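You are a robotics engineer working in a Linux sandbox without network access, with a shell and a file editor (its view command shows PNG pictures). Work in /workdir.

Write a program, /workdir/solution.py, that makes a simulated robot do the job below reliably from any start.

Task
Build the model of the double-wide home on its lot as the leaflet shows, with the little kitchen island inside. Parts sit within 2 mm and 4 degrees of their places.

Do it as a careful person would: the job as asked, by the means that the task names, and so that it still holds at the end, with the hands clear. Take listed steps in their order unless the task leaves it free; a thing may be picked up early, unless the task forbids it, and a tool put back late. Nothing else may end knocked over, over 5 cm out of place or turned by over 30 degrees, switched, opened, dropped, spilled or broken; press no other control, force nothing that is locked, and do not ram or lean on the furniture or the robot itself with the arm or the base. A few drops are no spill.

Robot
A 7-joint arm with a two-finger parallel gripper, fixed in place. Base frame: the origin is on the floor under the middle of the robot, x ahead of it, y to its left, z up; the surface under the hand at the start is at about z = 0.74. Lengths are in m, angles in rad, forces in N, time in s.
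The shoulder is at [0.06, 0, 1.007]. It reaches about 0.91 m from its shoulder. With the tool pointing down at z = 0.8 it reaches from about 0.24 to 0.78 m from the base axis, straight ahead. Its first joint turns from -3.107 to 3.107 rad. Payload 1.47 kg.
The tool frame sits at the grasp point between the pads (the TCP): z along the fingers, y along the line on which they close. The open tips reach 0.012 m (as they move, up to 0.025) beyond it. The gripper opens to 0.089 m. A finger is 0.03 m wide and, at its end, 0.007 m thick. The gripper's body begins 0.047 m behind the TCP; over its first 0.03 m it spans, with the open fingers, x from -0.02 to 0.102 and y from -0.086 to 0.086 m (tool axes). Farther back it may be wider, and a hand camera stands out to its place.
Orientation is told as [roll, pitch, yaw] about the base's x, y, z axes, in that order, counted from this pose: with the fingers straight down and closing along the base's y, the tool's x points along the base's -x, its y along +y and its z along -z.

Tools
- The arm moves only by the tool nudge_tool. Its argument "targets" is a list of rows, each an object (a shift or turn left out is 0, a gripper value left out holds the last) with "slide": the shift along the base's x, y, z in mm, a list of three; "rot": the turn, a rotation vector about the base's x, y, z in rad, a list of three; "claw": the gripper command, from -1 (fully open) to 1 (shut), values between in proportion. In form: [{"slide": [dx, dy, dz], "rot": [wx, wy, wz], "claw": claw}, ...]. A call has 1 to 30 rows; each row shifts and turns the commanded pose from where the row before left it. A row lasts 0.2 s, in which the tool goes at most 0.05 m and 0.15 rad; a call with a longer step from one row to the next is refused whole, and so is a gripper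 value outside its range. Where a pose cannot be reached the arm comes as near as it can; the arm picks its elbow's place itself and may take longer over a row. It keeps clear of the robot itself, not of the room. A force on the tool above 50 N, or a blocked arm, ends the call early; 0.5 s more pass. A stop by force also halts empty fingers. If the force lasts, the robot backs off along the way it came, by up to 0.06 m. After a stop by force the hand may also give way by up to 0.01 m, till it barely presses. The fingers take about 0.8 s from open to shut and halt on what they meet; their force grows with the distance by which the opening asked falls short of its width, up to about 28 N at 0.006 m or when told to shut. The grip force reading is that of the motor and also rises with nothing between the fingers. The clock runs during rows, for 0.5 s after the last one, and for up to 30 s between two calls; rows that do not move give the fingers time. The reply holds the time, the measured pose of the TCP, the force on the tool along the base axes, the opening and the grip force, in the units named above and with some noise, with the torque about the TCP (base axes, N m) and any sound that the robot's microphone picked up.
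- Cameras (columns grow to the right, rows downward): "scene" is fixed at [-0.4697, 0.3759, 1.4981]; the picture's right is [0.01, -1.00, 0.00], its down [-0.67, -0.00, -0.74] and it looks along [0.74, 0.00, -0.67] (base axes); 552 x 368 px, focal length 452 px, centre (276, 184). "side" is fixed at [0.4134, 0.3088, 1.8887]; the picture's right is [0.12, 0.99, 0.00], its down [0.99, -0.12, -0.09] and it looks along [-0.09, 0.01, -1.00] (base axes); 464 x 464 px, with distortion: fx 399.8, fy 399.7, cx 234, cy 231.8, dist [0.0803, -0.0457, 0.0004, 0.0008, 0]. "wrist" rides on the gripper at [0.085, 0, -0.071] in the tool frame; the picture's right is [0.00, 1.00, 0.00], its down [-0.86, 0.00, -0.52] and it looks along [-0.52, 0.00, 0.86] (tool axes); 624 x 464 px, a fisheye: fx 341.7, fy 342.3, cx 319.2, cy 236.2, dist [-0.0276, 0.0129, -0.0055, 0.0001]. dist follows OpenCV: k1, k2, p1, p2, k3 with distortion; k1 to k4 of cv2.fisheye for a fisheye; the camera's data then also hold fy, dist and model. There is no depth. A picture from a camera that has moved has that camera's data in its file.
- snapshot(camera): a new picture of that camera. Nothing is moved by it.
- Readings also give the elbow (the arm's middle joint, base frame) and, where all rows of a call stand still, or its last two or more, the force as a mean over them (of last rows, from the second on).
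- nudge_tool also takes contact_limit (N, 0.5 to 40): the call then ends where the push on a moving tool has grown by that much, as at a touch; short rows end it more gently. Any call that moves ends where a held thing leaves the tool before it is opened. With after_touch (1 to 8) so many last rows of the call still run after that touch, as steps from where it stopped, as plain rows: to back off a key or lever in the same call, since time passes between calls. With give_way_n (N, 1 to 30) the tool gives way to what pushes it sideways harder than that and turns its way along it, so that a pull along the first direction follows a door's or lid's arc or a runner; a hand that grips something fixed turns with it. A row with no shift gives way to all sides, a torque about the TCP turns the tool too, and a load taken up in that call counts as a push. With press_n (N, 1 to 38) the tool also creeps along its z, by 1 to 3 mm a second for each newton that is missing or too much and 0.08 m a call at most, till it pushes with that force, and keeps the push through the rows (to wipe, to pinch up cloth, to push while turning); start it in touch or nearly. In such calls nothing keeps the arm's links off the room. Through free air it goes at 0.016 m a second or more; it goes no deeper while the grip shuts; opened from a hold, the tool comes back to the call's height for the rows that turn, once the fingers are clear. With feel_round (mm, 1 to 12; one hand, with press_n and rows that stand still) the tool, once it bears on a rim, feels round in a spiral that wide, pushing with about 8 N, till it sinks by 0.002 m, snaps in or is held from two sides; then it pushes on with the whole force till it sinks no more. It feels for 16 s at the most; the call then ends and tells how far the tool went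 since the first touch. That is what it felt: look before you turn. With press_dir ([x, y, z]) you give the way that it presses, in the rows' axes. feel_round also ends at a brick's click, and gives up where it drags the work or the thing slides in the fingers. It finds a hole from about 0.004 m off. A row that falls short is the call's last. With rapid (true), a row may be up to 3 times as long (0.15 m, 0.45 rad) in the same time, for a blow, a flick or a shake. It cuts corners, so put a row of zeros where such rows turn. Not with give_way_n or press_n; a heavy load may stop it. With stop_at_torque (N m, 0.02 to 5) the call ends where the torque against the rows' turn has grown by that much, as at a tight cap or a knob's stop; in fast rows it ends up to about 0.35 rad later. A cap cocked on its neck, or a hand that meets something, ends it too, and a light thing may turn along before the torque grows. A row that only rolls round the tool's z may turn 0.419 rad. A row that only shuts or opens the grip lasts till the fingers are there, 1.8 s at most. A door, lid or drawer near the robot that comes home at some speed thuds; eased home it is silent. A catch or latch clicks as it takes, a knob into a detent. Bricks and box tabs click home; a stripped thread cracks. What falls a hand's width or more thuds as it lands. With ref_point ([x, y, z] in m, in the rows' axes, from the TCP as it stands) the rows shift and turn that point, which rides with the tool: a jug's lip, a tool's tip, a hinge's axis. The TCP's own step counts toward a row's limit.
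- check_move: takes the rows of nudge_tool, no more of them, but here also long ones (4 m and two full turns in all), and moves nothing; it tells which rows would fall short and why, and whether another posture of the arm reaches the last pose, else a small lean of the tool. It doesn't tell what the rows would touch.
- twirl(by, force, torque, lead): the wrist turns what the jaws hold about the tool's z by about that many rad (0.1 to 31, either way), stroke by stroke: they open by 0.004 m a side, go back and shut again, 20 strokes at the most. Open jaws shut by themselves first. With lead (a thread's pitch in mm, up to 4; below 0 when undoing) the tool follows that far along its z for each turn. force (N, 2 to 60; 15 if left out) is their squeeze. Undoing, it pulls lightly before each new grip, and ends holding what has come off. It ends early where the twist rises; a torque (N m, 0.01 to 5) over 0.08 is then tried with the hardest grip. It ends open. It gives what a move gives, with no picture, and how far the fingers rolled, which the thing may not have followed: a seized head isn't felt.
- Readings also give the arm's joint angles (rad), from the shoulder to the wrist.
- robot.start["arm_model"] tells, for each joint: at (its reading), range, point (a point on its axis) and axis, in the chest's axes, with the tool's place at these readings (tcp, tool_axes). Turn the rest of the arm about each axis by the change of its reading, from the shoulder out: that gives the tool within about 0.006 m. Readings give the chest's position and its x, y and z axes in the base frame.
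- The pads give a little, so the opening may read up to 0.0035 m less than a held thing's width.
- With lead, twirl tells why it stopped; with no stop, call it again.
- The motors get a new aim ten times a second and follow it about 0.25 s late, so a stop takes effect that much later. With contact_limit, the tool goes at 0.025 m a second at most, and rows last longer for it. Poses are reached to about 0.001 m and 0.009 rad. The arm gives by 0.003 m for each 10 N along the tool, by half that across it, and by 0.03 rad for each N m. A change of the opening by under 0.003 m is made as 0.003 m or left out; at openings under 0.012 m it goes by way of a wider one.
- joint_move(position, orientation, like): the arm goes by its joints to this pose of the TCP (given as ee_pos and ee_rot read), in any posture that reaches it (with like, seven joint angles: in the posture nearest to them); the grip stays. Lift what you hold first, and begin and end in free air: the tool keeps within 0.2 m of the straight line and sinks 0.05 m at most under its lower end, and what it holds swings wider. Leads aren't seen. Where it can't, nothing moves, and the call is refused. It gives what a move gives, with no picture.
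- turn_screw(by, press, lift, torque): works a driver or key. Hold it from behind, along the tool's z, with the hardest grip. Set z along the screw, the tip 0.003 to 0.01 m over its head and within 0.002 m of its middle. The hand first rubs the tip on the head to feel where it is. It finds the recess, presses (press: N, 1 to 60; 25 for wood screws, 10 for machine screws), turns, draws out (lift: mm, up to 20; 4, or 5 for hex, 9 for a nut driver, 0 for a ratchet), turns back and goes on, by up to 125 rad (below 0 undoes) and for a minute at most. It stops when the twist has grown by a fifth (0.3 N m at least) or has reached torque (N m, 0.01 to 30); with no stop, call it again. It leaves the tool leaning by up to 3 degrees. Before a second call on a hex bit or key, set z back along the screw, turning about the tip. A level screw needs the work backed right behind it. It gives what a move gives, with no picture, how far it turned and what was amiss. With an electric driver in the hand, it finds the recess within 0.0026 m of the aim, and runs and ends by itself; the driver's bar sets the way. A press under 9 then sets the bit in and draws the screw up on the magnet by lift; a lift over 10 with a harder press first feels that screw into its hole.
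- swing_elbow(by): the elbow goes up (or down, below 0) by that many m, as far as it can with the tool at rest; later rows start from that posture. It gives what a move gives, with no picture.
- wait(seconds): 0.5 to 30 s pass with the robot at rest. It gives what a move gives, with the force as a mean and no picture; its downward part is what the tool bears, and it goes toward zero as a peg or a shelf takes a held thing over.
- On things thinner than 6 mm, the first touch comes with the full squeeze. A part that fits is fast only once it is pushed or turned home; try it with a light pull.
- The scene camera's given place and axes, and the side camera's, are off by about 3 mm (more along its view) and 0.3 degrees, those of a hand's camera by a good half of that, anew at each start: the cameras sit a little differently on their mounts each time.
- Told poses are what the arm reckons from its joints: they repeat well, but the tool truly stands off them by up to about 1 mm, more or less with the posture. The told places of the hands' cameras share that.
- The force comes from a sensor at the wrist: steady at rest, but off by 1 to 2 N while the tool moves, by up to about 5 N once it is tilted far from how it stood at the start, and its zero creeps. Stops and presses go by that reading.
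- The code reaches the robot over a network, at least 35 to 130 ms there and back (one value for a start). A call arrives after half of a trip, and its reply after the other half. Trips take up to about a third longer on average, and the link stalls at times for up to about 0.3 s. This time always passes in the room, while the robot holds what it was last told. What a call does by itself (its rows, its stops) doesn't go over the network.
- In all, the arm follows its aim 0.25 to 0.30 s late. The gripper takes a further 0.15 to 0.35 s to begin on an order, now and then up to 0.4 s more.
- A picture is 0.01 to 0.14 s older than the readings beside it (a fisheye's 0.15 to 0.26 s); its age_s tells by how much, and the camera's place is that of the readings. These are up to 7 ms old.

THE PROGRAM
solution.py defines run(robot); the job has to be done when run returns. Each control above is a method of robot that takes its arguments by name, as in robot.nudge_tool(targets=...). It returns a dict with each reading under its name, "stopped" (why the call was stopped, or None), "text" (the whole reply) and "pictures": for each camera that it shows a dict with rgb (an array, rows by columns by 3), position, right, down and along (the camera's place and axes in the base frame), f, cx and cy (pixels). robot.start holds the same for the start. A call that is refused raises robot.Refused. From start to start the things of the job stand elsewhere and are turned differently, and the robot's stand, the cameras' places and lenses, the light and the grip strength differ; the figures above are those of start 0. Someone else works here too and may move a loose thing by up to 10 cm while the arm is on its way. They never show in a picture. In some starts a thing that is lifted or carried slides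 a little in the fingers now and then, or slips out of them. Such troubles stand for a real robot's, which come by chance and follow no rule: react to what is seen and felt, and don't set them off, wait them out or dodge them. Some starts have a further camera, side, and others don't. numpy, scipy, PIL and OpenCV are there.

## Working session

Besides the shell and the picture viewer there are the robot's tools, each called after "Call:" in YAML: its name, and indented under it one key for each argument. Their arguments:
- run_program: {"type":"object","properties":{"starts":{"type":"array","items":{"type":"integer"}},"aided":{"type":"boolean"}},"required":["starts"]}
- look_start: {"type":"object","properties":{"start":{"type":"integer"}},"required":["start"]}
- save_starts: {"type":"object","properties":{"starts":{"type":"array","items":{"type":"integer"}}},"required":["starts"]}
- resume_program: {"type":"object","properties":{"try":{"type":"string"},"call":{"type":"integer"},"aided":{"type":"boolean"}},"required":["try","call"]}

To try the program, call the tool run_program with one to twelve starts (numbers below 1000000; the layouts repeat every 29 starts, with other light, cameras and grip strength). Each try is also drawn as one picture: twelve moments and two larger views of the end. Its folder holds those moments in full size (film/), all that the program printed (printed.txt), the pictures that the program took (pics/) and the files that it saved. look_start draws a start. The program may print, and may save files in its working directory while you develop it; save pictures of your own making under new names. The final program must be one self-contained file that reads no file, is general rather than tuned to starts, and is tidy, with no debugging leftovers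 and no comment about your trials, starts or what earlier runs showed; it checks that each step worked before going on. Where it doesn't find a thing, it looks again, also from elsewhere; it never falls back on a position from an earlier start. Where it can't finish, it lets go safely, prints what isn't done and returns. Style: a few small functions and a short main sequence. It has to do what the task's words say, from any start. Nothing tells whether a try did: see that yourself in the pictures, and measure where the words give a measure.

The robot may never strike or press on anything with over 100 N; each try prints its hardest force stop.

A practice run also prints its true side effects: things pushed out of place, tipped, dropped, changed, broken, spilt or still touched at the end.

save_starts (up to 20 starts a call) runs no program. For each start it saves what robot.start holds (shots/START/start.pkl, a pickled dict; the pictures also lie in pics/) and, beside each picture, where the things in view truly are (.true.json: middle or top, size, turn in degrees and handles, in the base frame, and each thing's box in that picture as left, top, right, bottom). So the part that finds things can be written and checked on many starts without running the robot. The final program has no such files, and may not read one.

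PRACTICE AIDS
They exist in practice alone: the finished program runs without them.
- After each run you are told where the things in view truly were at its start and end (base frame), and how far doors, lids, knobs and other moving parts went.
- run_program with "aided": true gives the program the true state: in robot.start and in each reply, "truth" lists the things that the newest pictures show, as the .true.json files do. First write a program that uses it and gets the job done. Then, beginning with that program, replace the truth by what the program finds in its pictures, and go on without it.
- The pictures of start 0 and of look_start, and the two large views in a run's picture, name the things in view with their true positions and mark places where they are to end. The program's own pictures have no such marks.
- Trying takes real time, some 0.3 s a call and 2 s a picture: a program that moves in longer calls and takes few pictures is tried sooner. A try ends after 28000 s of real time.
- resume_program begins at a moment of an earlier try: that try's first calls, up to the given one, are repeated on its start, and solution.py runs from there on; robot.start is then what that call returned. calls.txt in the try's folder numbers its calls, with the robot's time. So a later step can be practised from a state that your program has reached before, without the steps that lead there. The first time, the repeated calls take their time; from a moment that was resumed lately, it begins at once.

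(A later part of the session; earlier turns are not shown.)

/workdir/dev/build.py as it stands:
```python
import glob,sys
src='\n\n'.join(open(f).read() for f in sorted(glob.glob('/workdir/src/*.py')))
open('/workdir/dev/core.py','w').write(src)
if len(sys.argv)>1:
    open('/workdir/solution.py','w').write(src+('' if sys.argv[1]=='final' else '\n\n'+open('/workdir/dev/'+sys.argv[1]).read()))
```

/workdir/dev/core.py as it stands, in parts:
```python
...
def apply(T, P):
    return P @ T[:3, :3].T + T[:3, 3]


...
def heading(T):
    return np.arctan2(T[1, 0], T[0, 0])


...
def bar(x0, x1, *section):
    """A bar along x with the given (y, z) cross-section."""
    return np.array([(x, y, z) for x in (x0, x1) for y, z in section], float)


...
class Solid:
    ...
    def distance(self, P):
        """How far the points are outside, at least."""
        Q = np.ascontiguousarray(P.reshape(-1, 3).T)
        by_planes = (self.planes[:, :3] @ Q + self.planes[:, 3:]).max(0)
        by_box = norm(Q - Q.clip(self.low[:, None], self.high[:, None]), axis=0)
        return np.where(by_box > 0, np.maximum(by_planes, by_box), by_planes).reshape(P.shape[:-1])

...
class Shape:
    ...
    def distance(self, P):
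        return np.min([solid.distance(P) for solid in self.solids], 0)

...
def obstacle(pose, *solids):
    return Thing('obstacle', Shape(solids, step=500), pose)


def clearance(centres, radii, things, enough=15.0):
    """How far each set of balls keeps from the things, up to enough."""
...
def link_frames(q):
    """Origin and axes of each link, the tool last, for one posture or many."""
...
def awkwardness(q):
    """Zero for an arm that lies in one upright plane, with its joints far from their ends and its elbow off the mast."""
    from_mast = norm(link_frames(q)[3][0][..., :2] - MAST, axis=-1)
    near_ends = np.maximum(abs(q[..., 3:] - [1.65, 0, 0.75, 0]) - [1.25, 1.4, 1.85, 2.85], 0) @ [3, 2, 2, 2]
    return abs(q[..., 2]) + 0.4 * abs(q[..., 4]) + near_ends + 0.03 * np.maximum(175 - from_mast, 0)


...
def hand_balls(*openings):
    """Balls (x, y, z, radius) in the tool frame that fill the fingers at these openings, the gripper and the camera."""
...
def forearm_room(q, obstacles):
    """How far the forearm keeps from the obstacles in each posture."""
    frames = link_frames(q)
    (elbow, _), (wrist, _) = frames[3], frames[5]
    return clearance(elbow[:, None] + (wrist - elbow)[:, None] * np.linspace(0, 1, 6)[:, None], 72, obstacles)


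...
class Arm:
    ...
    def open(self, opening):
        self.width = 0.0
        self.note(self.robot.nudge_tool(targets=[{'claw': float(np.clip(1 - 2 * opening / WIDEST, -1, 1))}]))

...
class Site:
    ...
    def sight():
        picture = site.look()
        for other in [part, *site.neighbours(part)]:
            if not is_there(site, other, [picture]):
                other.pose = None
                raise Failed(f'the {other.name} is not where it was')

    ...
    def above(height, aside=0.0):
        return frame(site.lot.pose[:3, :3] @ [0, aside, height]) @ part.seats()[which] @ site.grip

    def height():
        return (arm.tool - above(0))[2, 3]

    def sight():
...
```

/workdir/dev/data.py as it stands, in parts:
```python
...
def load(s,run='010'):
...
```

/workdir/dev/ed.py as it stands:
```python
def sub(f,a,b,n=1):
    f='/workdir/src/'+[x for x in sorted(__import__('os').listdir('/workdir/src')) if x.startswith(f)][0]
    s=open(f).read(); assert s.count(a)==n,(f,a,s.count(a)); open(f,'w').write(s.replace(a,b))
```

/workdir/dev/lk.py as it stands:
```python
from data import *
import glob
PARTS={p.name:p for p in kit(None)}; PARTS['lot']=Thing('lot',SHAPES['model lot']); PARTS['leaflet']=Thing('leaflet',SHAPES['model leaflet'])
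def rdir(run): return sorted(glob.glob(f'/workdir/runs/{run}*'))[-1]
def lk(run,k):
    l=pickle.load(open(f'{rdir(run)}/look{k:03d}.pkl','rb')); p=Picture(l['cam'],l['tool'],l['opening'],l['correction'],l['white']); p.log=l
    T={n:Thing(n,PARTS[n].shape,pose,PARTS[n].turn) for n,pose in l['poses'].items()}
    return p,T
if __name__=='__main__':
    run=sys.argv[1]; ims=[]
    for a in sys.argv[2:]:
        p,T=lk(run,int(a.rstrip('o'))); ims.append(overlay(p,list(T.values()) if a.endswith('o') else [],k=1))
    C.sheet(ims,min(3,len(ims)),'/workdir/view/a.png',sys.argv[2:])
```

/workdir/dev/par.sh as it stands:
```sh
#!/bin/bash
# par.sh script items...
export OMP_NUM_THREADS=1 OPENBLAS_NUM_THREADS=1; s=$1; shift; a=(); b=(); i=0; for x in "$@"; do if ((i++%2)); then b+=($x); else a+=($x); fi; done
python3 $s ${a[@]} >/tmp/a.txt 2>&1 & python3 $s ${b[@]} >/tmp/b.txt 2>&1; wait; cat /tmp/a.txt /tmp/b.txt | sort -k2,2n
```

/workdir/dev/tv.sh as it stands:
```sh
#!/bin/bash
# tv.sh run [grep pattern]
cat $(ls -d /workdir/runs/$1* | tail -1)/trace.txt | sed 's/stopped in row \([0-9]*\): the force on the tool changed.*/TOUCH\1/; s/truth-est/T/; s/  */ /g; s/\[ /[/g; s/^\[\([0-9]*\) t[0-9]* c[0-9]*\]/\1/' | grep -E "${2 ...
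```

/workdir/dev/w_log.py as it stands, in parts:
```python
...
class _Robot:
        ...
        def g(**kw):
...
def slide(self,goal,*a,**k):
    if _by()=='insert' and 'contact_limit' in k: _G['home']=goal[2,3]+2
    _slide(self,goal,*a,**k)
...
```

```bash
cd /workdir/dev; ./tv.sh 032_start227 | awk '$1>=470 && $1<=680' | grep -v "is_there\|look_at" | cut -c1-150 | head -120
```

```text
470 look 95 sight INHAND [-1.8 -0.5 3.7] tilt 0
470 fit:sight_building lot+8 0.85 sh0.05 [-0.3 0.2 1.1] [3. -0. -0.] T [-0.8 -2.1 -1. ] yaw 0.3 tilt 0/0
470 fit:sight_load porch+0 0.83 sh0.26 [-0.2 0.2 -0. ] [-0. -0. 0.] T [-1.1 -1.1 -1.3] yaw 0.2 tilt 0/0
470 fit:sight_load porch+0 0.86 sh0.26 [-0.6 0.2 0.7] [-0. -14. 0.] T [-0.6 -0.8 -0.5] yaw 0.2 tilt 0/1
472 nudge [-0.05 -0.04 -17.2 ] 0 -> [338.6 227.3 781.4] F [-0.8 -0.8 0.3] op 58.0 TOUCH15
473 PRESS 5.5 {} from 0.1 to 0.0 [0.2 0.2]
474 PRESS 9 {} from 0.0 to 0.0 [0. 0.]
475 nudge [0 0 0] -0.53 -> [338.7 227.5 781.3] F [-0.6 -0.7 0.3] op 68.1 
478 look 96 check_seat 
478 fit:sight_building lot+8 0.87 sh0.07 [0.2 -0.2 1.1] [5. -1. -0.] T [-0.8 -2.4 -0.9] yaw 0.3 tilt 0/0
478 fit:check_seat porch+0 0.87 sh0.23 [0. 0.1 0.1] [-5. -2. 2.] T [-0.7 -1.8 -1.2] yaw 0.1 tilt 0/0
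478 PLAN stairway 4.1 w30.0 at [-0. -11.2 29.8] lean 10/10 skew [-0. -0. -0.] head 90 to [-0. -0. 1.] [317. 210. 753.]
480 nudge [0 0 0] 0.1 -> [333.7 224.2 873.4] F [-0.7 -0.8 0. ] op 40.0 
485 look 97 sight 
488 look 98 sight 
491 look 99 sight 
492 nudge [0 0 0] 1.0 -> [156.9 705.2 770.3] F [-0.5 -0.6 0.3] op 29.9 
493 PICKED miss [-0.1 -0. -0.4] op -0.10000000000000142
498 look 100 sight INHAND [-2.6 0. -0.4] tilt 1
498 fit:sight_building lot+9 0.85 sh0.19 [-0.2 -0.1 1.5] [-6. 1. -0.] T [-0.7 -2.5 -1.1] yaw 0.3 tilt 0/0
498 fit:sight_load stairway+0 0.79 sh0.55 [-1. -0.6 -0.1] [1. -0. -1.] T [-0.8 -1.5 0.1] yaw 0.3 tilt 1/1
498 fit:sight_load stairway+0 0.81 sh0.55 [-1.1 -0.6 0.5] [0. -12. -0.] T [-0.5 -1.2 0.7] yaw 0.3 tilt 1/1
501 look 101 sight INHAND [-2.2 0.1 -0.3] tilt 0
501 fit:sight_building lot+9 0.83 sh0.13 [0.4 0. 1.4] [-5. 1. -0.] T [-0.9 -2.1 -1.1] yaw 0.3 tilt 0/0
501 fit:sight_load stairway+0 0.82 sh0.49 [0.3 0.1 0. ] [-0. -0. 0.] T [-0.7 -1.4 0. ] yaw 0.3 tilt 0/0
501 fit:sight_load stairway+0 0.82 sh0.49 [0.4 0.1 -0.1] [0. -9. -0.] T [-0.7 -1.4 0. ] yaw 0.3 tilt 0/1
504 look 102 sight INHAND [-2.2 -0.1 -0.3] tilt 0
504 fit:sight_building lot+9 0.86 sh0.11 [-0.3 -0. 1.3] [-6. 2. -0.] T [-0.6 -2.3 -0.9] yaw 0.3 tilt 0/0
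504 fit:sight_load stairway+0 0.79 sh0.50 [-0.2 -0.4 -0. ] [1. -0. -0.] T [-0.5 -1.4 0. ] yaw 0.3 tilt 0/0
504 fit:sight_load stairway+0 0.79 sh0.50 [-0. -0.4 -0.1] [1. -6. -1.] T [-0.5 -1.4 -0. ] yaw 0.3 tilt 0/0
506 nudge [-0.09 -0.04 -17.2 ] 0 -> [310. 203.2 798.7] F [-0.7 -0.6 0.6] op 29.9 TOUCH3
509 look 103 sight INHAND [-1.9 -0.8 -0.3] tilt 1
509 fit:sight_building lot+9 0.87 sh0.12 [0.2 0.3 1.4] [-6. 2. -0.] T [-0.8 -2.4 -1.1] yaw 0.3 tilt 0/0
509 fit:sight_load stairway+0 0.34 sh0.53 [-0.6 0.7 -0. ] [-1. -0. 0.] T [-0.5 0.3 8.1] yaw 0.3 tilt 1/1
509 fit:sight_load stairway+0 0.81 sh0.53 [0.6 0. -7.9] [0. -7. -0.] T [-0.8 -0.8 0.2] yaw 0.3 tilt 1/1
511 nudge [-0.09 -0.04 -17.2 ] 0 -> [312.8 205. 798.5] F [-0.9 -0.7 0.7] op 29.9 TOUCH11
512 PRESS 5.5 {} from 6.9 to 6.8 [0.4 0.5]
513 nudge [0 0 0] 0 -> [312. 205.9 798.4] F [-0.2 -2.5 6.9] op 29.9 uch: [-0.0011, 0.0004, -0.0001]
513 PRESS 5.5 {'feel_round': 4} from 6.8 to 6.8 [-1.2 0.4]
516 look 104 sight INHAND [-1.6 0. 0.3] tilt 0
516 fit:sight_building lot+9 0.83 sh0.11 [0.3 -0. 1.5] [-5. 2. -0.] T [-0.9 -2.1 -1.2] yaw 0.3 tilt 0/0
516 fit:sight_load stairway+0 0.52 sh0.52 [-0.9 -0.5 -0.1] [1. -0. -0.] T [4.3 1.6 7.4] yaw -0.1 tilt 0/1
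516 fit:sight_load stairway+0 0.84 sh0.52 [3.7 0.5 -7.9] [-1. 3. -0.] T [0. -0.6 -0.6] yaw -0.1 tilt 0/1
518 nudge [-0.09 -0.03 -17.2 ] 0 -> [312.1 206.7 798.7] F [-0.6 -0.6 0.4] op 29.9 TOUCH8
519 PRESS 5.5 {} from 7.0 to 6.9 [0.5 0. ]
520 nudge [0 0 0] 0 -> [312.1 207.5 798.4] F [-0.9 -1.9 5.7] op 29.9 uch: [-0.0006, 0.0008, 0.0]
520 PRESS 5.5 {'feel_round': 4} from 6.9 to 6.7 [-0.5 0.8]
523 look 105 sight INHAND [-1.9 0.7 0.1] tilt 0
523 fit:sight_building lot+9 0.81 sh0.11 [-0.2 0.4 1.3] [-3. 2. 1.] T [-1. -2.5 -1.1] yaw 0.3 tilt 0/0
523 fit:sight_load stairway+0 0.55 sh0.54 [0.1 -0.6 0. ] [1. 0. -0.] T [3.8 0.8 7.5] yaw -0.0 tilt 0/1
523 fit:sight_load stairway+0 0.82 sh0.54 [4.3 -0. -7.2] [-0. 7. 0.] T [0.1 -1.5 0.3] yaw 0.0 tilt 0/0
525 nudge [-0.05 -0.01 -17.2 ] 0 -> [312.9 206.3 798.8] F [-0.4 -0.4 0.5] op 29.9 TOUCH8
526 PRESS 5.5 {} from 7.3 to 7.1 [0.3 0.5]
527 nudge [0 0 0] 0 -> [312. 207.7 798.6] F [-0.9 -1.7 6.3] op 29.9 uch: [-0.001, 0.0006, 0.0]
527 PRESS 5.5 {'feel_round': 4} from 7.1 to 7.1 [-1.2 0.9]
527 FAILED it does not go home
533 look 106 lower INHAND [-1.3 -0.2 -0. ] tilt 1
533 fit:sight_load stairway+0 0.59 sh0.54 [-0.1 -0.6 -0. ] [1. -0. -0.] T [3.2 2. 7.8] yaw 0.1 tilt 1/0
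533 fit:sight_load stairway+0 0.83 sh0.54 [2.9 0.1 -6.4] [-0. 26. 1.] T [0. -0.4 1.2] yaw 0.2 tilt 1/2
536 nudge [0 0 0] 0.1 -> [534.6 33.5 770.8] F [-0.4 -0.5 0.3] op 40.0 
539 nudge [0 0 0] -1.0 -> [531.3 30.1 881.2] F [-0.5 -0.4 0. ] op 88.8 
539 STOCK
549 fit:sight_building lot+9 0.81 sh0.27 [0.5 -0.8 1. ] [-6. -2. 1.] T [-0.7 -1.7 -1. ] yaw 0.2 tilt 0/0
549 STOCKED ['stairway'] missing []
549 PLAN stairway 3.8 w30.0 at [-0. -7. 27.8] lean 0/0 skew [0. -0. -0.] head 90 to [0. -0. 1.] [317. 209. 753.]
550 nudge [0 0 0] 0.1 -> [339.6 193.9 907.1] F [-0.4 -0.5 0.1] op 40.0 
554 look 110 sight 
558 look 111 sight 
561 look 112 sight 
562 nudge [0 0 0] 1.0 -> [536.1 36.4 767.7] F [-0.3 -0.4 0.2] op 29.9 
563 PICKED miss [0.3 -0. -0.1] op -0.10000000000000142
568 look 113 sight INHAND [-0.6 0.4 0.4] tilt 0
568 fit:sight_building lot+9 0.85 sh0.18 [-0.6 0.7 1.2] [-5. 1. -2.] T [-0.9 -2.5 -0.9] yaw 0.3 tilt 0/0
568 fit:sight_load stairway+0 0.79 sh0.54 [0.1 -0.4 0. ] [0. 0. 0.] T [-0.1 -1.1 -0.4] yaw 0.2 tilt 0/0
568 fit:sight_load stairway+0 0.81 sh0.54 [0.5 -0.4 0.1] [0. -21. 0.] T [-0. -1. -0.1] yaw 0.2 tilt 0/2
571 look 114 sight INHAND [-0.6 0.4 -0.4] tilt 0
571 fit:sight_building lot+9 0.77 sh0.10 [-0.2 0. 1.2] [-6. -0. 2.] T [-0.7 -2.7 -0.8] yaw 0.2 tilt 0/0
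571 fit:sight_load stairway+0 0.70 sh0.54 [-0. -0.2 -0. ] [-0. -0. 1.] T [0.1 -1.2 0.4] yaw 0.2 tilt 0/0
571 fit:sight_load stairway+0 0.75 sh0.54 [-0. -0.1 0.5] [-0. -25. 0.] T [0.4 -0.8 1.1] yaw 0.2 tilt 0/2
574 look 115 sight INHAND [-0.6 0. -0.4] tilt 0
574 fit:sight_building lot+9 0.79 sh0.11 [-0. 0.2 1.1] [-7. -0. -1.] T [-0.8 -2.8 -0.7] yaw 0.3 tilt 0/0
574 fit:sight_load stairway+0 0.70 sh0.50 [0.1 0. 0. ] [-0. -0. 0.] T [-0.2 -0.9 0.4] yaw 0.3 tilt 0/0
574 fit:sight_load stairway+0 0.71 sh0.50 [0.2 0.1 0.2] [-0. -14. -0.] T [-0. -0.8 0.7] yaw 0.2 tilt 0/1
576 nudge [-0.09 -0.07 -17.2 ] 0 -> [311.6 206.1 795.8] F [-0.3 -0.7 0.2] op 29.9 TOUCH4
579 look 116 sight INHAND [-0.6 -0.1 0.4] tilt 0
579 fit:sight_building lot+9 0.81 sh0.11 [0. 0.3 1.3] [-4. -0. 0.] T [-1. -2.9 -1. ] yaw 0.3 tilt 0/0
579 fit:sight_load stairway+0 0.21 sh0.51 [0.3 0.2 0. ] [-0. 0. 0.] T [-0.7 -0.8 7.2] yaw 0.3 tilt 0/0
579 fit:sight_load stairway+0 0.76 sh0.51 [0.1 0.1 -7.2] [-0. -14. 0.] T [-0.1 -0.5 0.1] yaw 0.3 tilt 0/1
581 nudge [-0.05 -0.05 -17.2 ] 0 -> [316.5 209.4 795.8] F [-0.2 -0.6 0.5] op 29.9 TOUCH10
582 PRESS 5.5 {} from 7.1 to 7.2 [0.9 0.2]
583 nudge [0 0 0] 0 -> [316.1 209.9 795.6] F [-1.1 -2.3 7.3] op 29.9 uch: [-0.0013, 0.0002, -0.0001]
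583 PRESS 5.5 {'feel_round': 4} from 7.2 to 6.9 [-1.3 0.3]
586 look 117 sight INHAND [-1.2 0. 0.3] tilt 0
586 fit:sight_building lot+9 0.78 sh0.10 [0.1 0. 1. ] [-4. 1. -0.] T [-1.1 -2.8 -0.8] yaw 0.3 tilt 0/0
586 fit:sight_load stairway+0 0.52 sh0.49 [-0.3 0.1 -0. ] [-0. -0. 0.] T [4.1 2.9 7.2] yaw -0.4 tilt 0/1
586 fit:sight_load stairway+0 0.78 sh0.49 [5.3 -0. -6.3] [-0. -4. 0.] T [-0.1 -0.8 1. ] yaw -0.4 tilt 0/1
588 nudge [-0.06 -0.03 -17.2 ] 0 -> [316.9 210. 795.8] F [-0.3 -0.5 0.5] op 29.9 TOUCH9
589 PRESS 5.5 {} from 7.4 to 7.4 [0.6 0.5]
590 nudge [0 0 0] 0 -> [316.8 211.2 795.7] F [-0.2 -2.2 6.4] op 29.9 uch: [-0.0008, 0.0007, 0.0]
590 PRESS 5.5 {'feel_round': 4} from 7.4 to 7.3 [-0.7 0.7]
593 look 118 sight INHAND [-0.8 -0.1 0.6] tilt 1
593 fit:sight_building lot+9 0.79 sh0.11 [-0.3 0. 1.5] [-5. 0. 0.] T [-0.9 -3. -1.1] yaw 0.3 tilt 0/0
593 fit:sight_load stairway+0 0.54 sh0.49 [-0.7 0.4 -0. ] [-1. -0. -0.] T [4.2 3.4 7. ] yaw -0.2 tilt 1/1
593 fit:sight_load stairway+0 0.74 sh0.49 [4.8 -0.2 -6.9] [0. 17. 0.] T [0. -0.8 0.1] yaw -0.2 tilt 1/0
595 nudge [-0.07 -0.05 -17.2 ] 0 -> [315.9 210.7 795.8] F [-0.4 -0.4 0.5] op 29.9 TOUCH10
596 PRESS 5.5 {} from 6.9 to 7.1 [0.8 0.8]
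597 nudge [0 0 0] 0 -> [315.7 211.7 795.9] F [-1.2 -1.5 5.7] op 29.9 uch: [-0.001, 0.0005, 0.0]
597 PRESS 5.5 {'feel_round': 4} from 7.1 to 7.0 [-1. 0.2]
597 FAILED it does not go home
603 look 119 lower INHAND [-0.7 -0.9 0.5] tilt 0
603 fit:sight_load stairway+0 0.54 sh0.49 [-0. 1. -0.] [-2. -0. 1.] T [2.8 4.6 7. ] yaw 0.1 tilt 0/0
603 fit:sight_load stairway+0 0.86 sh0.49 [6.2 0.2 -6.6] [-0. -20. 0.] T [-0.4 -0.1 0.5] yaw 0.1 tilt 0/1
606 nudge [0 0 0] 0.1 -> [538.4 37.3 768.1] F [-0.3 -0.1 0.4] op 40.5 
609 nudge [0 0 0] -1.0 -> [537.7 36.4 879.5] F [-0.5 -0.3 0.2] op 88.8 
609 STOCK
619 fit:sight_building lot+9 0.83 sh0.26 [0.7 -0.8 0.7] [-6. -2. 1.] T [-0.7 -2. -0.7] yaw 0.2 tilt 0/0
619 STOCKED ['stairway'] missing []
619 PLAN stairway 3.9 w30.0 at [0. -7. 27.8] lean 0/0 skew [0. 0. 0.] head -90 to [0. -0. 1.] [317. 210. 753.]
620 nudge [0 0 0] 0.1 -> [343.2 198.1 906.6] F [-0.3 -0.4 0.1] op 40.0 
623 look 123 sight 
```

View /workdir/view/a.png

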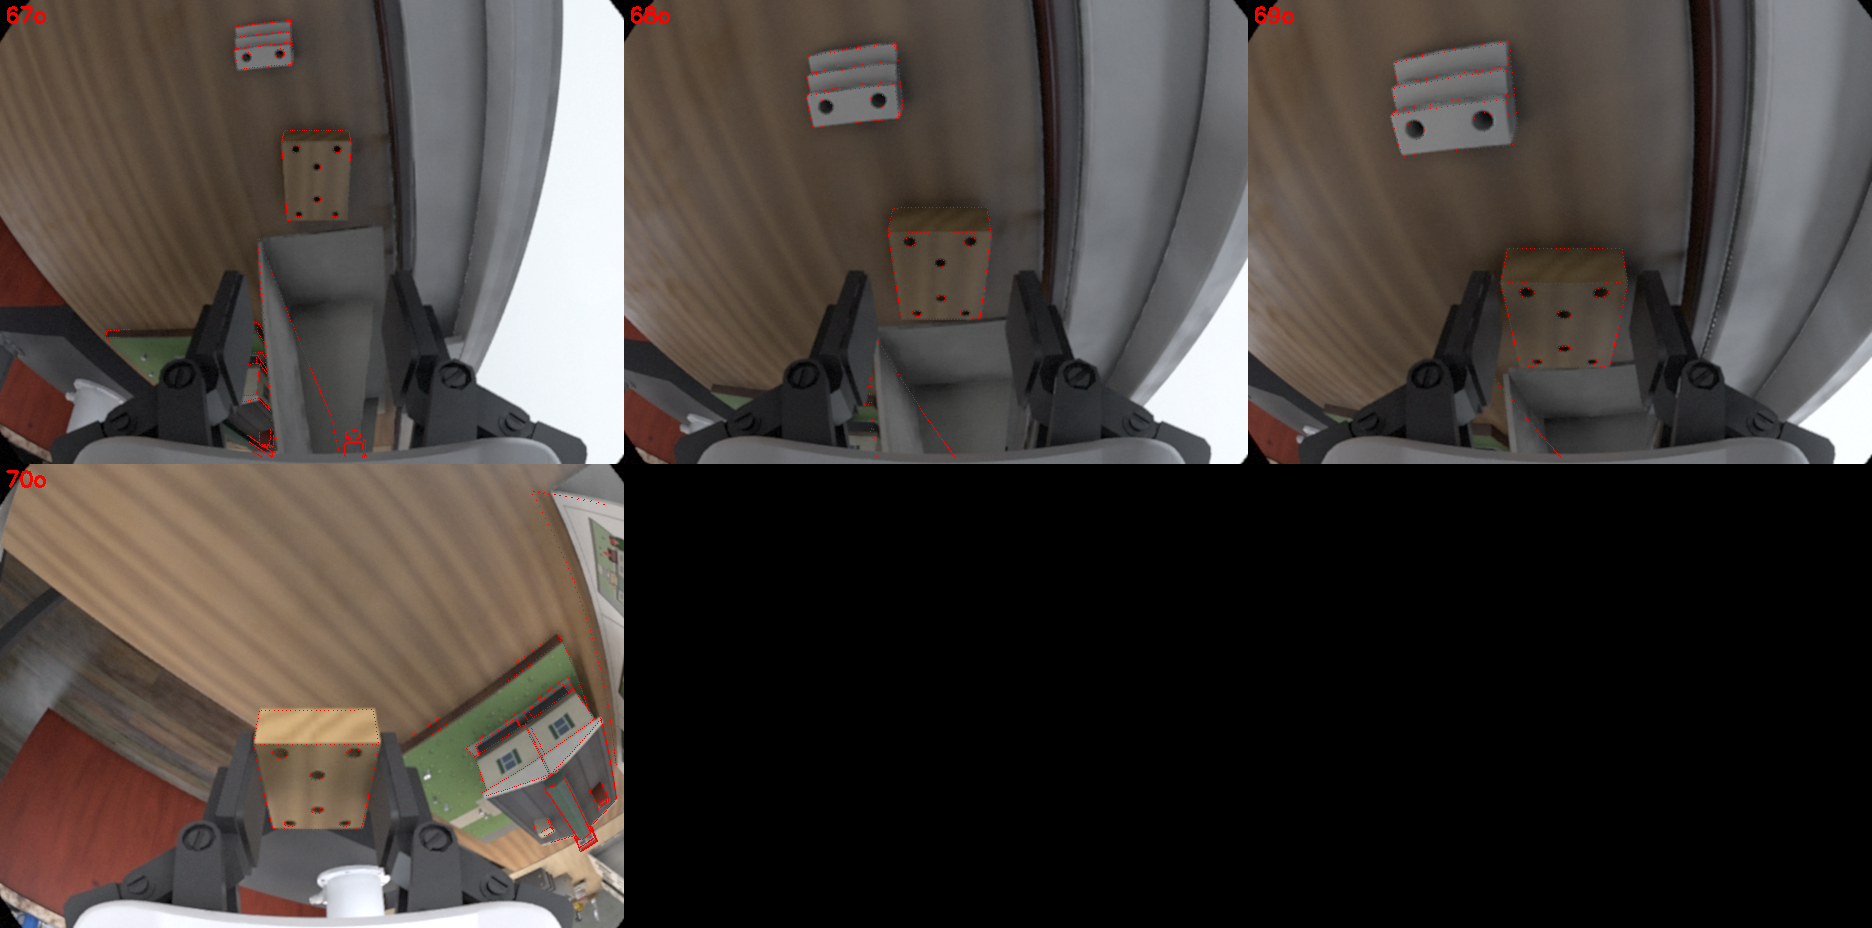

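```bash
cd /workdir/dev; ./tv.sh 032_start144 | awk '$1>=340 && $1<=354' | cut -c1-170; ./tv.sh 032_start227 | awk '$1>=623 && $1<=665' | grep -v "is_there\|look_at" | cut -c1-150 | head -50;  ./tv.sh 032_start227 CALIB
```

```text
340 nudge [0 0 0] 0.37 -> [433.1 113.8 847.3] F [-0.5 0. -0.4] op 28.1 
343 look 66 check_seat 
343 fit:sight_building lot+7 0.82 sh0.13 [0.2 -0.4 -0.4] [5. 3. 0.] T [-1.2 0.3 0.2] yaw 0.0 tilt 0/0
343 fit:check_seat ridge cap+0 0.84 sh0.17 [0.8 -0.4 1.2] [1. -10. 0.] T [0.2 -0.2 -0.3] yaw 0.0 tilt 0/1
343 PLAN porch inf 
343 PLAN porch 5.6 w40.0 at [13. -0. 31.1] lean 10/10 skew [-0. 0. -0.] head 0 to [-0. 0. 1.] [361. 374. 740.]
345 nudge [0 0 0] -0.13 -> [432.9 113.6 876.6] F [-0.4 -0.2 -0.4] op 50.2 
351 look 67 sight 
351 fit:is_there porch+0 0.78 sh0.66 [-0.2 -0.1 0. ] [0. 0. 2.] T [-0.9 1. -0. ] yaw 0.0 tilt 0/0
351 fit:is_there stairway+0 0.81 sh0.78 [0.2 0.6 -0. ] [0. -0. -0.] T [-0.8 1.3 0. ] yaw 0.5 tilt 0/0
354 look 68 sight 
354 fit:is_there porch+0 0.76 sh0.66 [0.2 -0.1 0. ] [0. 0. 1.] T [-1. 0.8 -0. ] yaw -0.1 tilt 0/0
354 fit:is_there stairway+0 0.78 sh0.78 [-0.3 -0.1 -0. ] [-0. 0. -2.] T [-1.1 1.2 0. ] yaw 0.6 tilt 0/0
623 look 123 sight 
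627 look 124 sight 
630 look 125 sight 
631 nudge [0 0 0] 1.0 -> [537.5 37.3 767.9] F [-0.3 -0.4 0.4] op 29.9 
632 PICKED miss [0.5 -0. -0.3] op -0.10000000000000142
637 look 126 sight INHAND [0.4 0.1 0.3] tilt 0
637 fit:sight_building lot+9 0.79 sh0.27 [-0.8 -2.5 1.2] [2. 5. -1.] T [1.7 -0.9 -1.4] yaw 0.3 tilt 0/0
637 fit:sight_load stairway+0 0.83 sh0.71 [0.3 0.9 0. ] [-1. 0. -1.] T [0.4 -0.8 -0.2] yaw 0.2 tilt 0/0
637 fit:sight_load stairway+0 0.82 sh0.71 [0.9 0.9 -0.9] [-1. 9. -1.] T [1.1 -0.3 -1. ] yaw 0.2 tilt 0/1
641 look 127 sight INHAND [0.9 0.4 -0.1] tilt 0
641 fit:sight_building lot+9 0.80 sh0.20 [-0.3 0.3 0.6] [6. 2. 0.] T [1.7 -1.3 -1.1] yaw 0.3 tilt 0/0
641 fit:sight_load stairway+0 0.83 sh0.62 [-0.2 0.5 -0. ] [0. -0. -1.] T [-0. -1.3 0.1] yaw 0.2 tilt 0/0
641 fit:sight_load stairway+0 0.84 sh0.62 [-0.8 0.4 1.1] [0. -17. -1.] T [-0.8 -1.8 1. ] yaw 0.2 tilt 0/1
644 look 128 sight INHAND [0.9 -0.7 -0.2] tilt 0
644 fit:sight_building lot+9 0.78 sh0.20 [0.1 -0.2 1. ] [3. 2. -0.] T [1.7 -1.2 -1.3] yaw 0.3 tilt 0/0
644 fit:sight_load stairway+0 0.85 sh0.60 [0. -0.2 0. ] [0. -0. 0.] T [0.6 -2. 0.2] yaw 0.2 tilt 0/0
644 fit:sight_load stairway+0 0.86 sh0.60 [-0.1 -0.2 0.6] [0. -15. 0.] T [0.2 -2.3 0.7] yaw 0.2 tilt 0/1
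646 nudge [0.02 0.07 -17.2 ] 0 -> [309.3 202.8 788.1] F [-0.3 -0.4 0.7] op 29.9 TOUCH10
647 PRESS 5.5 {} from 7.0 to 1.4 [0.5 1.2]
648 PRESS 9 {} from 1.4 to -1.4 [0.5 -0.1]
649 nudge [0 0 0] 0.1 -> [310.2 203.9 779.7] F [-0.3 -0.5 0.4] op 40.5 
652 look 129 check_seat 
652 fit:sight_building lot+9 0.79 sh0.21 [-0.1 -0.2 1. ] [5. 2. 0.] T [1.9 -1.2 -1.4] yaw 0.3 tilt 0/0
652 fit:check_seat stairway+0 0.90 sh0.71 [0.2 0.5 -0.6] [-45. -5. -1.] T [1.2 -1.3 -0.4] yaw 0.3 tilt 0/2
652 PLAN canopy 0.9 w55.4 at [-0. -4. 57.8] lean 0/0 skew [0. -0. -0.] head 90 to [-0. 0. 1.] [339. 230. 753.]
654 nudge [0 0 0] -0.47 -> [308.9 203. 877.6] F [-0.2 -0.3 0.5] op 65.1 
660 look 130 sight 
663 look 131 sight 
28 CALIB [0.75 0.55 -2.37] [-3.34 0.75 -2.98]
```

```bash
cd /workdir/dev; export OMP_NUM_THREADS=1; cat > t29.py <<'EOF'
from lk import *
np.set_printoptions(precision=1,suppress=True,linewidth=170)
for k in (67,68,69):
    p,T=lk('032_start144',k); q=p.log['q']; L=T['leaflet'].pose
    st=obstacle(L,bar(-210,210,(-47,0),(47,0),(3,300),(8,300)))
    b=hand_balls(50); c=apply(p.tool,b[:,:3]); g=st.shape.distance(apply(inv(L),c))-b[:,3]
    print(k,'q',q.round(2),'hand',g.min(),b[g.argmin()],'fore',forearm_room(q[None],[st]))
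    print('  frames in leaflet',[apply(inv(L),f[0]) for f in link_frames(q)[3:]])
    print('  leaflet top corner in tool',apply(inv(p.tool)@L,np.array([[-210,5,300],[-210,-10,220],[-210,-22,150],[-210,-32,90],[-210,37,90],[-210,28,150.]])))
    print([ (t['centre'],t['yaw']) for t in p.log['truth'] if t['name']=='model leaflet'],L[:3,3],np.degrees(heading(L)))
EOF
python3 t29.py; ls ../runs/032_start144/film; grep -n "" ../runs/032_start144/calls.txt | sed -n 350,362p
```

```text
67 q [ 0.8  1.1 -0.2  0.6  0.   1.6 -0.7] hand 16.045938650154085 [ -44.    0. -108.   28.] fore [15.]
  frames in leaflet [array([ -44.7, -303. ,  347.5]), array([-273.6,  -40.7,  393.1]), array([-273.6,  -40.7,  393.1]), array([-278.1,   11.1,  139.9])]
  leaflet top corner in tool [[ -95.1    5.4 -145.5]
 [ -83.5   -9.4  -66.3]
 [ -73.1  -21.3    3. ]
 [ -64.2  -31.2   62.3]
 [ -53.3   36.9   60.4]
 [ -65.2   28.     1.6]]
[([0.576, 0.139, 0.89], -91.0)] [576.7 140.  740. ] -90.99499933643013
68 q [ 0.8  1.1 -0.2  0.8  0.   1.4 -0.7] hand 16.65334300824287 [ -44.    0. -108.   28.] fore [-6.8]
  frames in leaflet [array([ -48.3, -307.5,  350.3]), array([-273.7,  -40.7,  314. ]), array([-273.7,  -40.7,  314. ]), array([-278.8,   10.6,   60.7])]
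  leaflet top corner in tool [[-109.6    5.5 -223.6]
 [ -98.    -9.3 -144.5]
 [ -87.6  -21.2  -75.2]
 [ -78.7  -31.1  -15.9]
 [ -67.8   37.   -17.8]
 [ -79.7   28.2  -76.6]]
[([0.578, 0.136, 0.89], -91.0)] [576.7 140.  740. ] -90.99499933643013
69 q [ 0.8  1.1 -0.2  0.9  0.   1.3 -0.7] hand 11.612572739534016 [ -44.    0. -108.   28.] fore [-13.8]
  frames in leaflet [array([ -48.4, -307.8,  350.8]), array([-268.2,  -42.2,  283.8]), array([-268.2,  -42.2,  283.8]), array([-274.2,    9.9,   30.7])]
  leaflet top corner in tool [[-109.6    5.6 -254.3]
 [ -98.    -9.5 -175.2]
 [ -87.7  -21.5 -105.9]
 [ -78.8  -31.5  -46.6]
 [ -68.5   36.7  -48.3]
 [ -80.2   28.  -107.1]]
[([0.582, 0.133, 0.89], -92.0)] [576.7 140.  740. ] -90.99499933643013
00_0s.png
01_40s.png
02_88s.png
03_135s.png
04_168s.png
05_234s.png
06_289s.png
07_400s.png
08_493s.png
09_676s.png
10_791s.png
11_908s.png
350:350 543.1 s wait
351:351 543.2 s snapshot
352:352 547.2 s nudge_tool
353:353 548.2 s wait
354:354 548.3 s snapshot
355:355 550.3 s nudge_tool
356:356 551.3 s wait
357:357 551.4 s snapshot
358:358 552.4 s nudge_tool
359:359 554.3 s nudge_tool
360:360 555.5 s nudge_tool
361:361 557.2 s nudge_tool
362:362 559.5 s joint_move
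```

```bash
cd /workdir/dev; export OMP_NUM_THREADS=1; cat > t30.py <<'EOF'
from lk import *
np.set_printoptions(precision=2,suppress=True,linewidth=170)
rows=[]
for d in sorted(sum([glob.glob(f'/workdir/runs/{a}*') for a in sys.argv[1:]],[])):
    Ls=[]
    for f in sorted(glob.glob(d+'/look*.pkl')):
        l=pickle.load(open(f,'rb')); Ls.append((l['by'],l['q'],l['poses'].get('leaflet'),l['tool'],l['opening'],f[-7:-4]))
    for a,b,c in zip(Ls,Ls[1:],Ls[2:]):
        if a[0]==b[0]==c[0]=='sight' and a[3][2,3]>b[3][2,3]>c[3][2,3] and norm((a[3]-c[3])[:3,:3])<0.1:
            st=obstacle(c[2],bar(-210,210,(-47,0),(47,0),(3,300),(8,300)))
            r=forearm_room(np.array([a[1],c[1]]),[st]); h=clearance(apply(c[3],hand_balls(c[4])[:,:3]),hand_balls(c[4])[:,3],[st])
            rows.append((a[1][2],c[1][2],a[1][1]))
            if r.min()<8 or h<6 or abs(a[1][2]-c[1][2])>0.15: print(d[-12:],c[5],a[1],c[1],r,round(h,1))
rows=np.array(rows); print(len(rows),np.polyfit(rows[:,0],rows[:,1],1))
EOF
python3 t30.py 031 032 | cut -c1-190 | tail -50
```

```text
031_start135 084 [0.65 0.48 0.   1.67 0.   1.   0.7 ] [ 0.65  0.65  0.    1.73 -0.    0.76  0.7 ] [15.   -4.49] 15.0
032_start136 068 [ 0.15 -1.05 -0.47  3.11 -0.55  0.74  0.23] [ 0.56 -0.75 -1.22  3.07 -1.53  0.5   0.81] [15. 15.] 15.0
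032_start136 079 [-0.5   0.53  0.02  1.56  0.12  1.18  0.73] [-0.48  0.62  0.02  1.65  0.14  1.    0.71] [15.    7.75] 15.0
032_start137 100 [ 0.25  0.89  0.03  0.99 -0.02  1.26  0.5 ] [ 0.25  0.96  0.03  1.09 -0.02  1.1   0.5 ] [15.   -0.23] 15.0
032_start144 069 [ 0.76  1.12 -0.18  0.55  0.04  1.61 -0.72] [ 0.78  1.11 -0.16  0.88  0.03  1.28 -0.72] [ 15.   -13.85] 11.6
032_start203 069 [ 1.32  0.57  0.04  1.56 -0.16  0.88  0.72] [ 1.32  0.76  0.02  1.59 -0.19  0.66  0.76] [15. 15.] 2.6
032_start218 065 [ 1.33  0.46 -0.    1.75 -0.08  0.78  0.38] [ 1.32  0.66 -0.    1.77 -0.1   0.55  0.4 ] [15. 15.] 5.3
325 [ 0.96 -0.  ]
```

```bash
cd /workdir/dev; export OMP_NUM_THREADS=1 OPENBLAS_NUM_THREADS=1; python3 - <<'EOF'
from ed import sub
sub('40','''    cost = awkwardness(q) + (0 if like is None else 2 * np.maximum(abs(q - like).max(1, initial=0) - 0.7, 0))
''','''    cost = awkwardness(q)
    if like is not None:
        cost += 2 * (abs(q - like).max(1, initial=0) - 0.7).clip(0) + 2.5 * abs(q - like)[:, 2]
''')
sub('40','''"""The handiest posture for a tool pose that has room and is near to like; None if there is none."""''','''"""The handiest posture for a tool pose that has room and is near to like, above all at the elbow; None if there is none."""''')
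sub('70','''    for _ in range(4):
        arm.slide(above(part.hover), 2)
        sight()
        arm.slide(above(part.hover - 2), 2)
        arm.slide(above(-2), 1.2, contact_limit=3.5)
        if part.small and 1.2 < height() - part.depth < 8:
''','''    for aside in part.aside * np.arange(4) / 5:
        arm.slide(above(part.hover, aside), 2)
        sight()
        arm.slide(above(part.hover - 2, aside), 2)
        arm.slide(above(-2, aside), 1.2, contact_limit=3.5)
        if part.small and 1.2 < height() - part.depth < 6:
''')
sub('70','''    """Brings the held part to this one of its seats, pushes it home and lets go."""
''','''    """Brings the held part to this one of its seats, pushes it home and lets go.

    Each new try keeps farther from the part next to it. A small part that touches a little early has slid down in the fingers.
    """
''')
EOF
python3 build.py w_log.py; time ./par.sh p2.py $(seq 0 28) | cut -c1-200
```

```text
x 0 island at(-421,24,-59) r757  c2.3 w13 l10/10>(0.0 0.0 1.0) c2.1 w36 l0/0>seat 7s
x 3 canopy at(259,9,4) r637  c2.1 w31 l20/20>(0.0 0.0 1.0) c0.8 w55 l0/0>seat 8s
x 3 stairway at(-265,-7,1) r660  c5.9 w24 l20/20>(0.0 0.0 1.0) c2.7 w30 l0/0>seat 4s
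x 4 canopy at(271,7,-2) r611  c2.1 w31 l20/20>(0.0 0.0 1.0) c0.8 w55 l0/0>seat 9s
x 4 island at(-440,21,-128) r806  c5.2 w36 l30/30>(0.0 0.0 1.0) c1.9 w36 l0/0>seat 13s
x 5 island at(-240,28,114) r682  c10.0 DRAG(c4.9 l29 [ -8. -29.]) c4.9 w36 l20/20>(0.0 0.0 1.0) c2.0 w36 l0/0>seat 8s
x 6 stairway at(-491,6,1) r739  c2.8 w30 l10/10>(0.0 0.0 1.0) c3.2 w30 l0/0>seat 5s
x 7 stairway at(-465,-141,113) r645  c4.7 w30 l10/10>seat 0s
x 8 island at(-271,46,-135) r698  c3.6 w13 l20/20>(0.0 0.0 1.0) c2.0 w36 l0/0>seat 6s
x 8 stairway at(-427,-16,-65) r727  c4.0 w30 l20/20>(0.0 0.0 1.0) c2.5 w30 l0/0>seat 6s
x 10 stairway at(-330,27,-161) r669  c2.8 w30 l0/0>(0.0 0.0 1.0) c2.7 w30 l0/0>seat 4s
x 11 stairway at(-414,-12,133) r736  c4.8 w30 l7/0 ROLL[ 0. -7.  0.]>(0.0 0.0 1.0) c3.0 w30 l0/0>seat 7s
x 12 island at(-432,-80,148) r730  c4.9 w36 l20/20>seat 1s
x 12 porch at(-269,-5,30) r689  c2.2 w40 l10/10>(0.0 0.0 1.0) c2.0 w58 l10/10>seat 6s
x 12 stairway at(-352,4,-116) r742  c3.8 w30 l10/10>(0.0 0.0 1.0) c3.6 w30 l0/0>seat 6s
x 13 porch at(-255,-19,0) r595  c2.9 w40 l20/20>(0.0 0.0 1.0) c2.1 w58 l0/0>seat 5s
x 15 porch at(-278,-40,12) r638  c4.6 w58 l30/30>seat 1s
x 17 island at(-415,12,71) r779  c4.7 w36 l20/20>seat 1s
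x 17 stairway at(-246,-40,153) r636  c4.0 w30 l20/20>(0.0 0.0 1.0) c2.6 w30 l0/0>seat 4s
x 18 island at(-409,-2,-26) r780  c3.3 w13 l20/20>(0.0 0.0 1.0) c1.8 w36 l0/0>seat 8s
x 18 porch at(-302,10,80) r714  c2.5 w40 l10/10>(0.0 0.0 1.0) c1.9 w58 l0/0>seat 7s
x 18 stairway at(-427,-66,50) r753  c2.8 w30 l10/10>(0.0 0.0 1.0) c2.9 w30 l0/0>seat 5s
x 19 stairway at(-400,24,47) r651  c4.7 w30 l0/0>seat 0s
x 21 stairway at(-254,-16,131) r622  c3.9 w30 l10/10>(0.0 0.0 1.0) c2.6 w30 l0/0>seat 4s
x 22 island at(-260,35,177) r718  c10.3 ASIDE(porch c3.2) c10.6 DRAG(c4.1 l19 [ -8. -29.]) c6.8 w13 l15/10 ROLL[-11.  -0.   2.]>(0.0 0.0 1.0) c2.5 w36 l0/0>seat 20s
x 23 stairway at(-268,3,-177) r517  c5.9 w24 l20/20>(0.0 0.0 1.0) c3.2 w30 l0/0>seat 5s
x 24 island at(-358,44,-78) r740  c2.3 w13 l10/10>(0.0 0.0 1.0) c2.0 w36 l0/0>seat 5s
x 25 porch at(-259,-30,-4) r559  c2.9 w40 l10/10>(0.0 0.0 1.0) c2.2 w58 l0/0>seat 6s
x 26 canopy at(275,15,7) r627  c2.0 w31 l10/10>(0.0 0.0 1.0) c0.9 w55 l0/0>seat 8s
x 26 island at(-335,34,-145) r764  c4.8 w36 l20/20>seat 1s
x 26 stairway at(-389,-10,-19) r762  c5.5 w30 l30/30>(0.0 0.0 1.0) c3.5 w30 l0/0>seat 9s
x 27 canopy at(262,8,100) r693  c5.7 w31 l40/40>(0.0 0.0 1.0) c0.9 w55 l0/0>seat 12s
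x 27 island at(-402,-22,-88) r762  c3.4 w13 l20/20>(0.0 0.0 1.0) c1.9 w36 l0/0>seat 8s
x 27 stairway at(-453,-35,170) r782  c5.3 w30 l30/30>(0.0 0.0 1.0) c2.6 w30 l0/0>seat 8s
x 28 island at(-417,-9,-17) r757  c3.4 w13 l20/20>(0.0 0.0 1.0) c1.9 w36 l0/0>seat 7s
x 28 porch at(-262,7,-9) r663  c5.3 w40 l10/10>(0.0 0.0 1.0) c2.0 w58 l0/0>seat 6s
x 28 stairway at(-351,-7,-96) r711  c1.5 w30 l0/0>(0.0 0.0 1.0) c2.7 w30 l0/0>seat 3s
real	4m1.996s
user	6m21.948s
sys	0m35.627s
```

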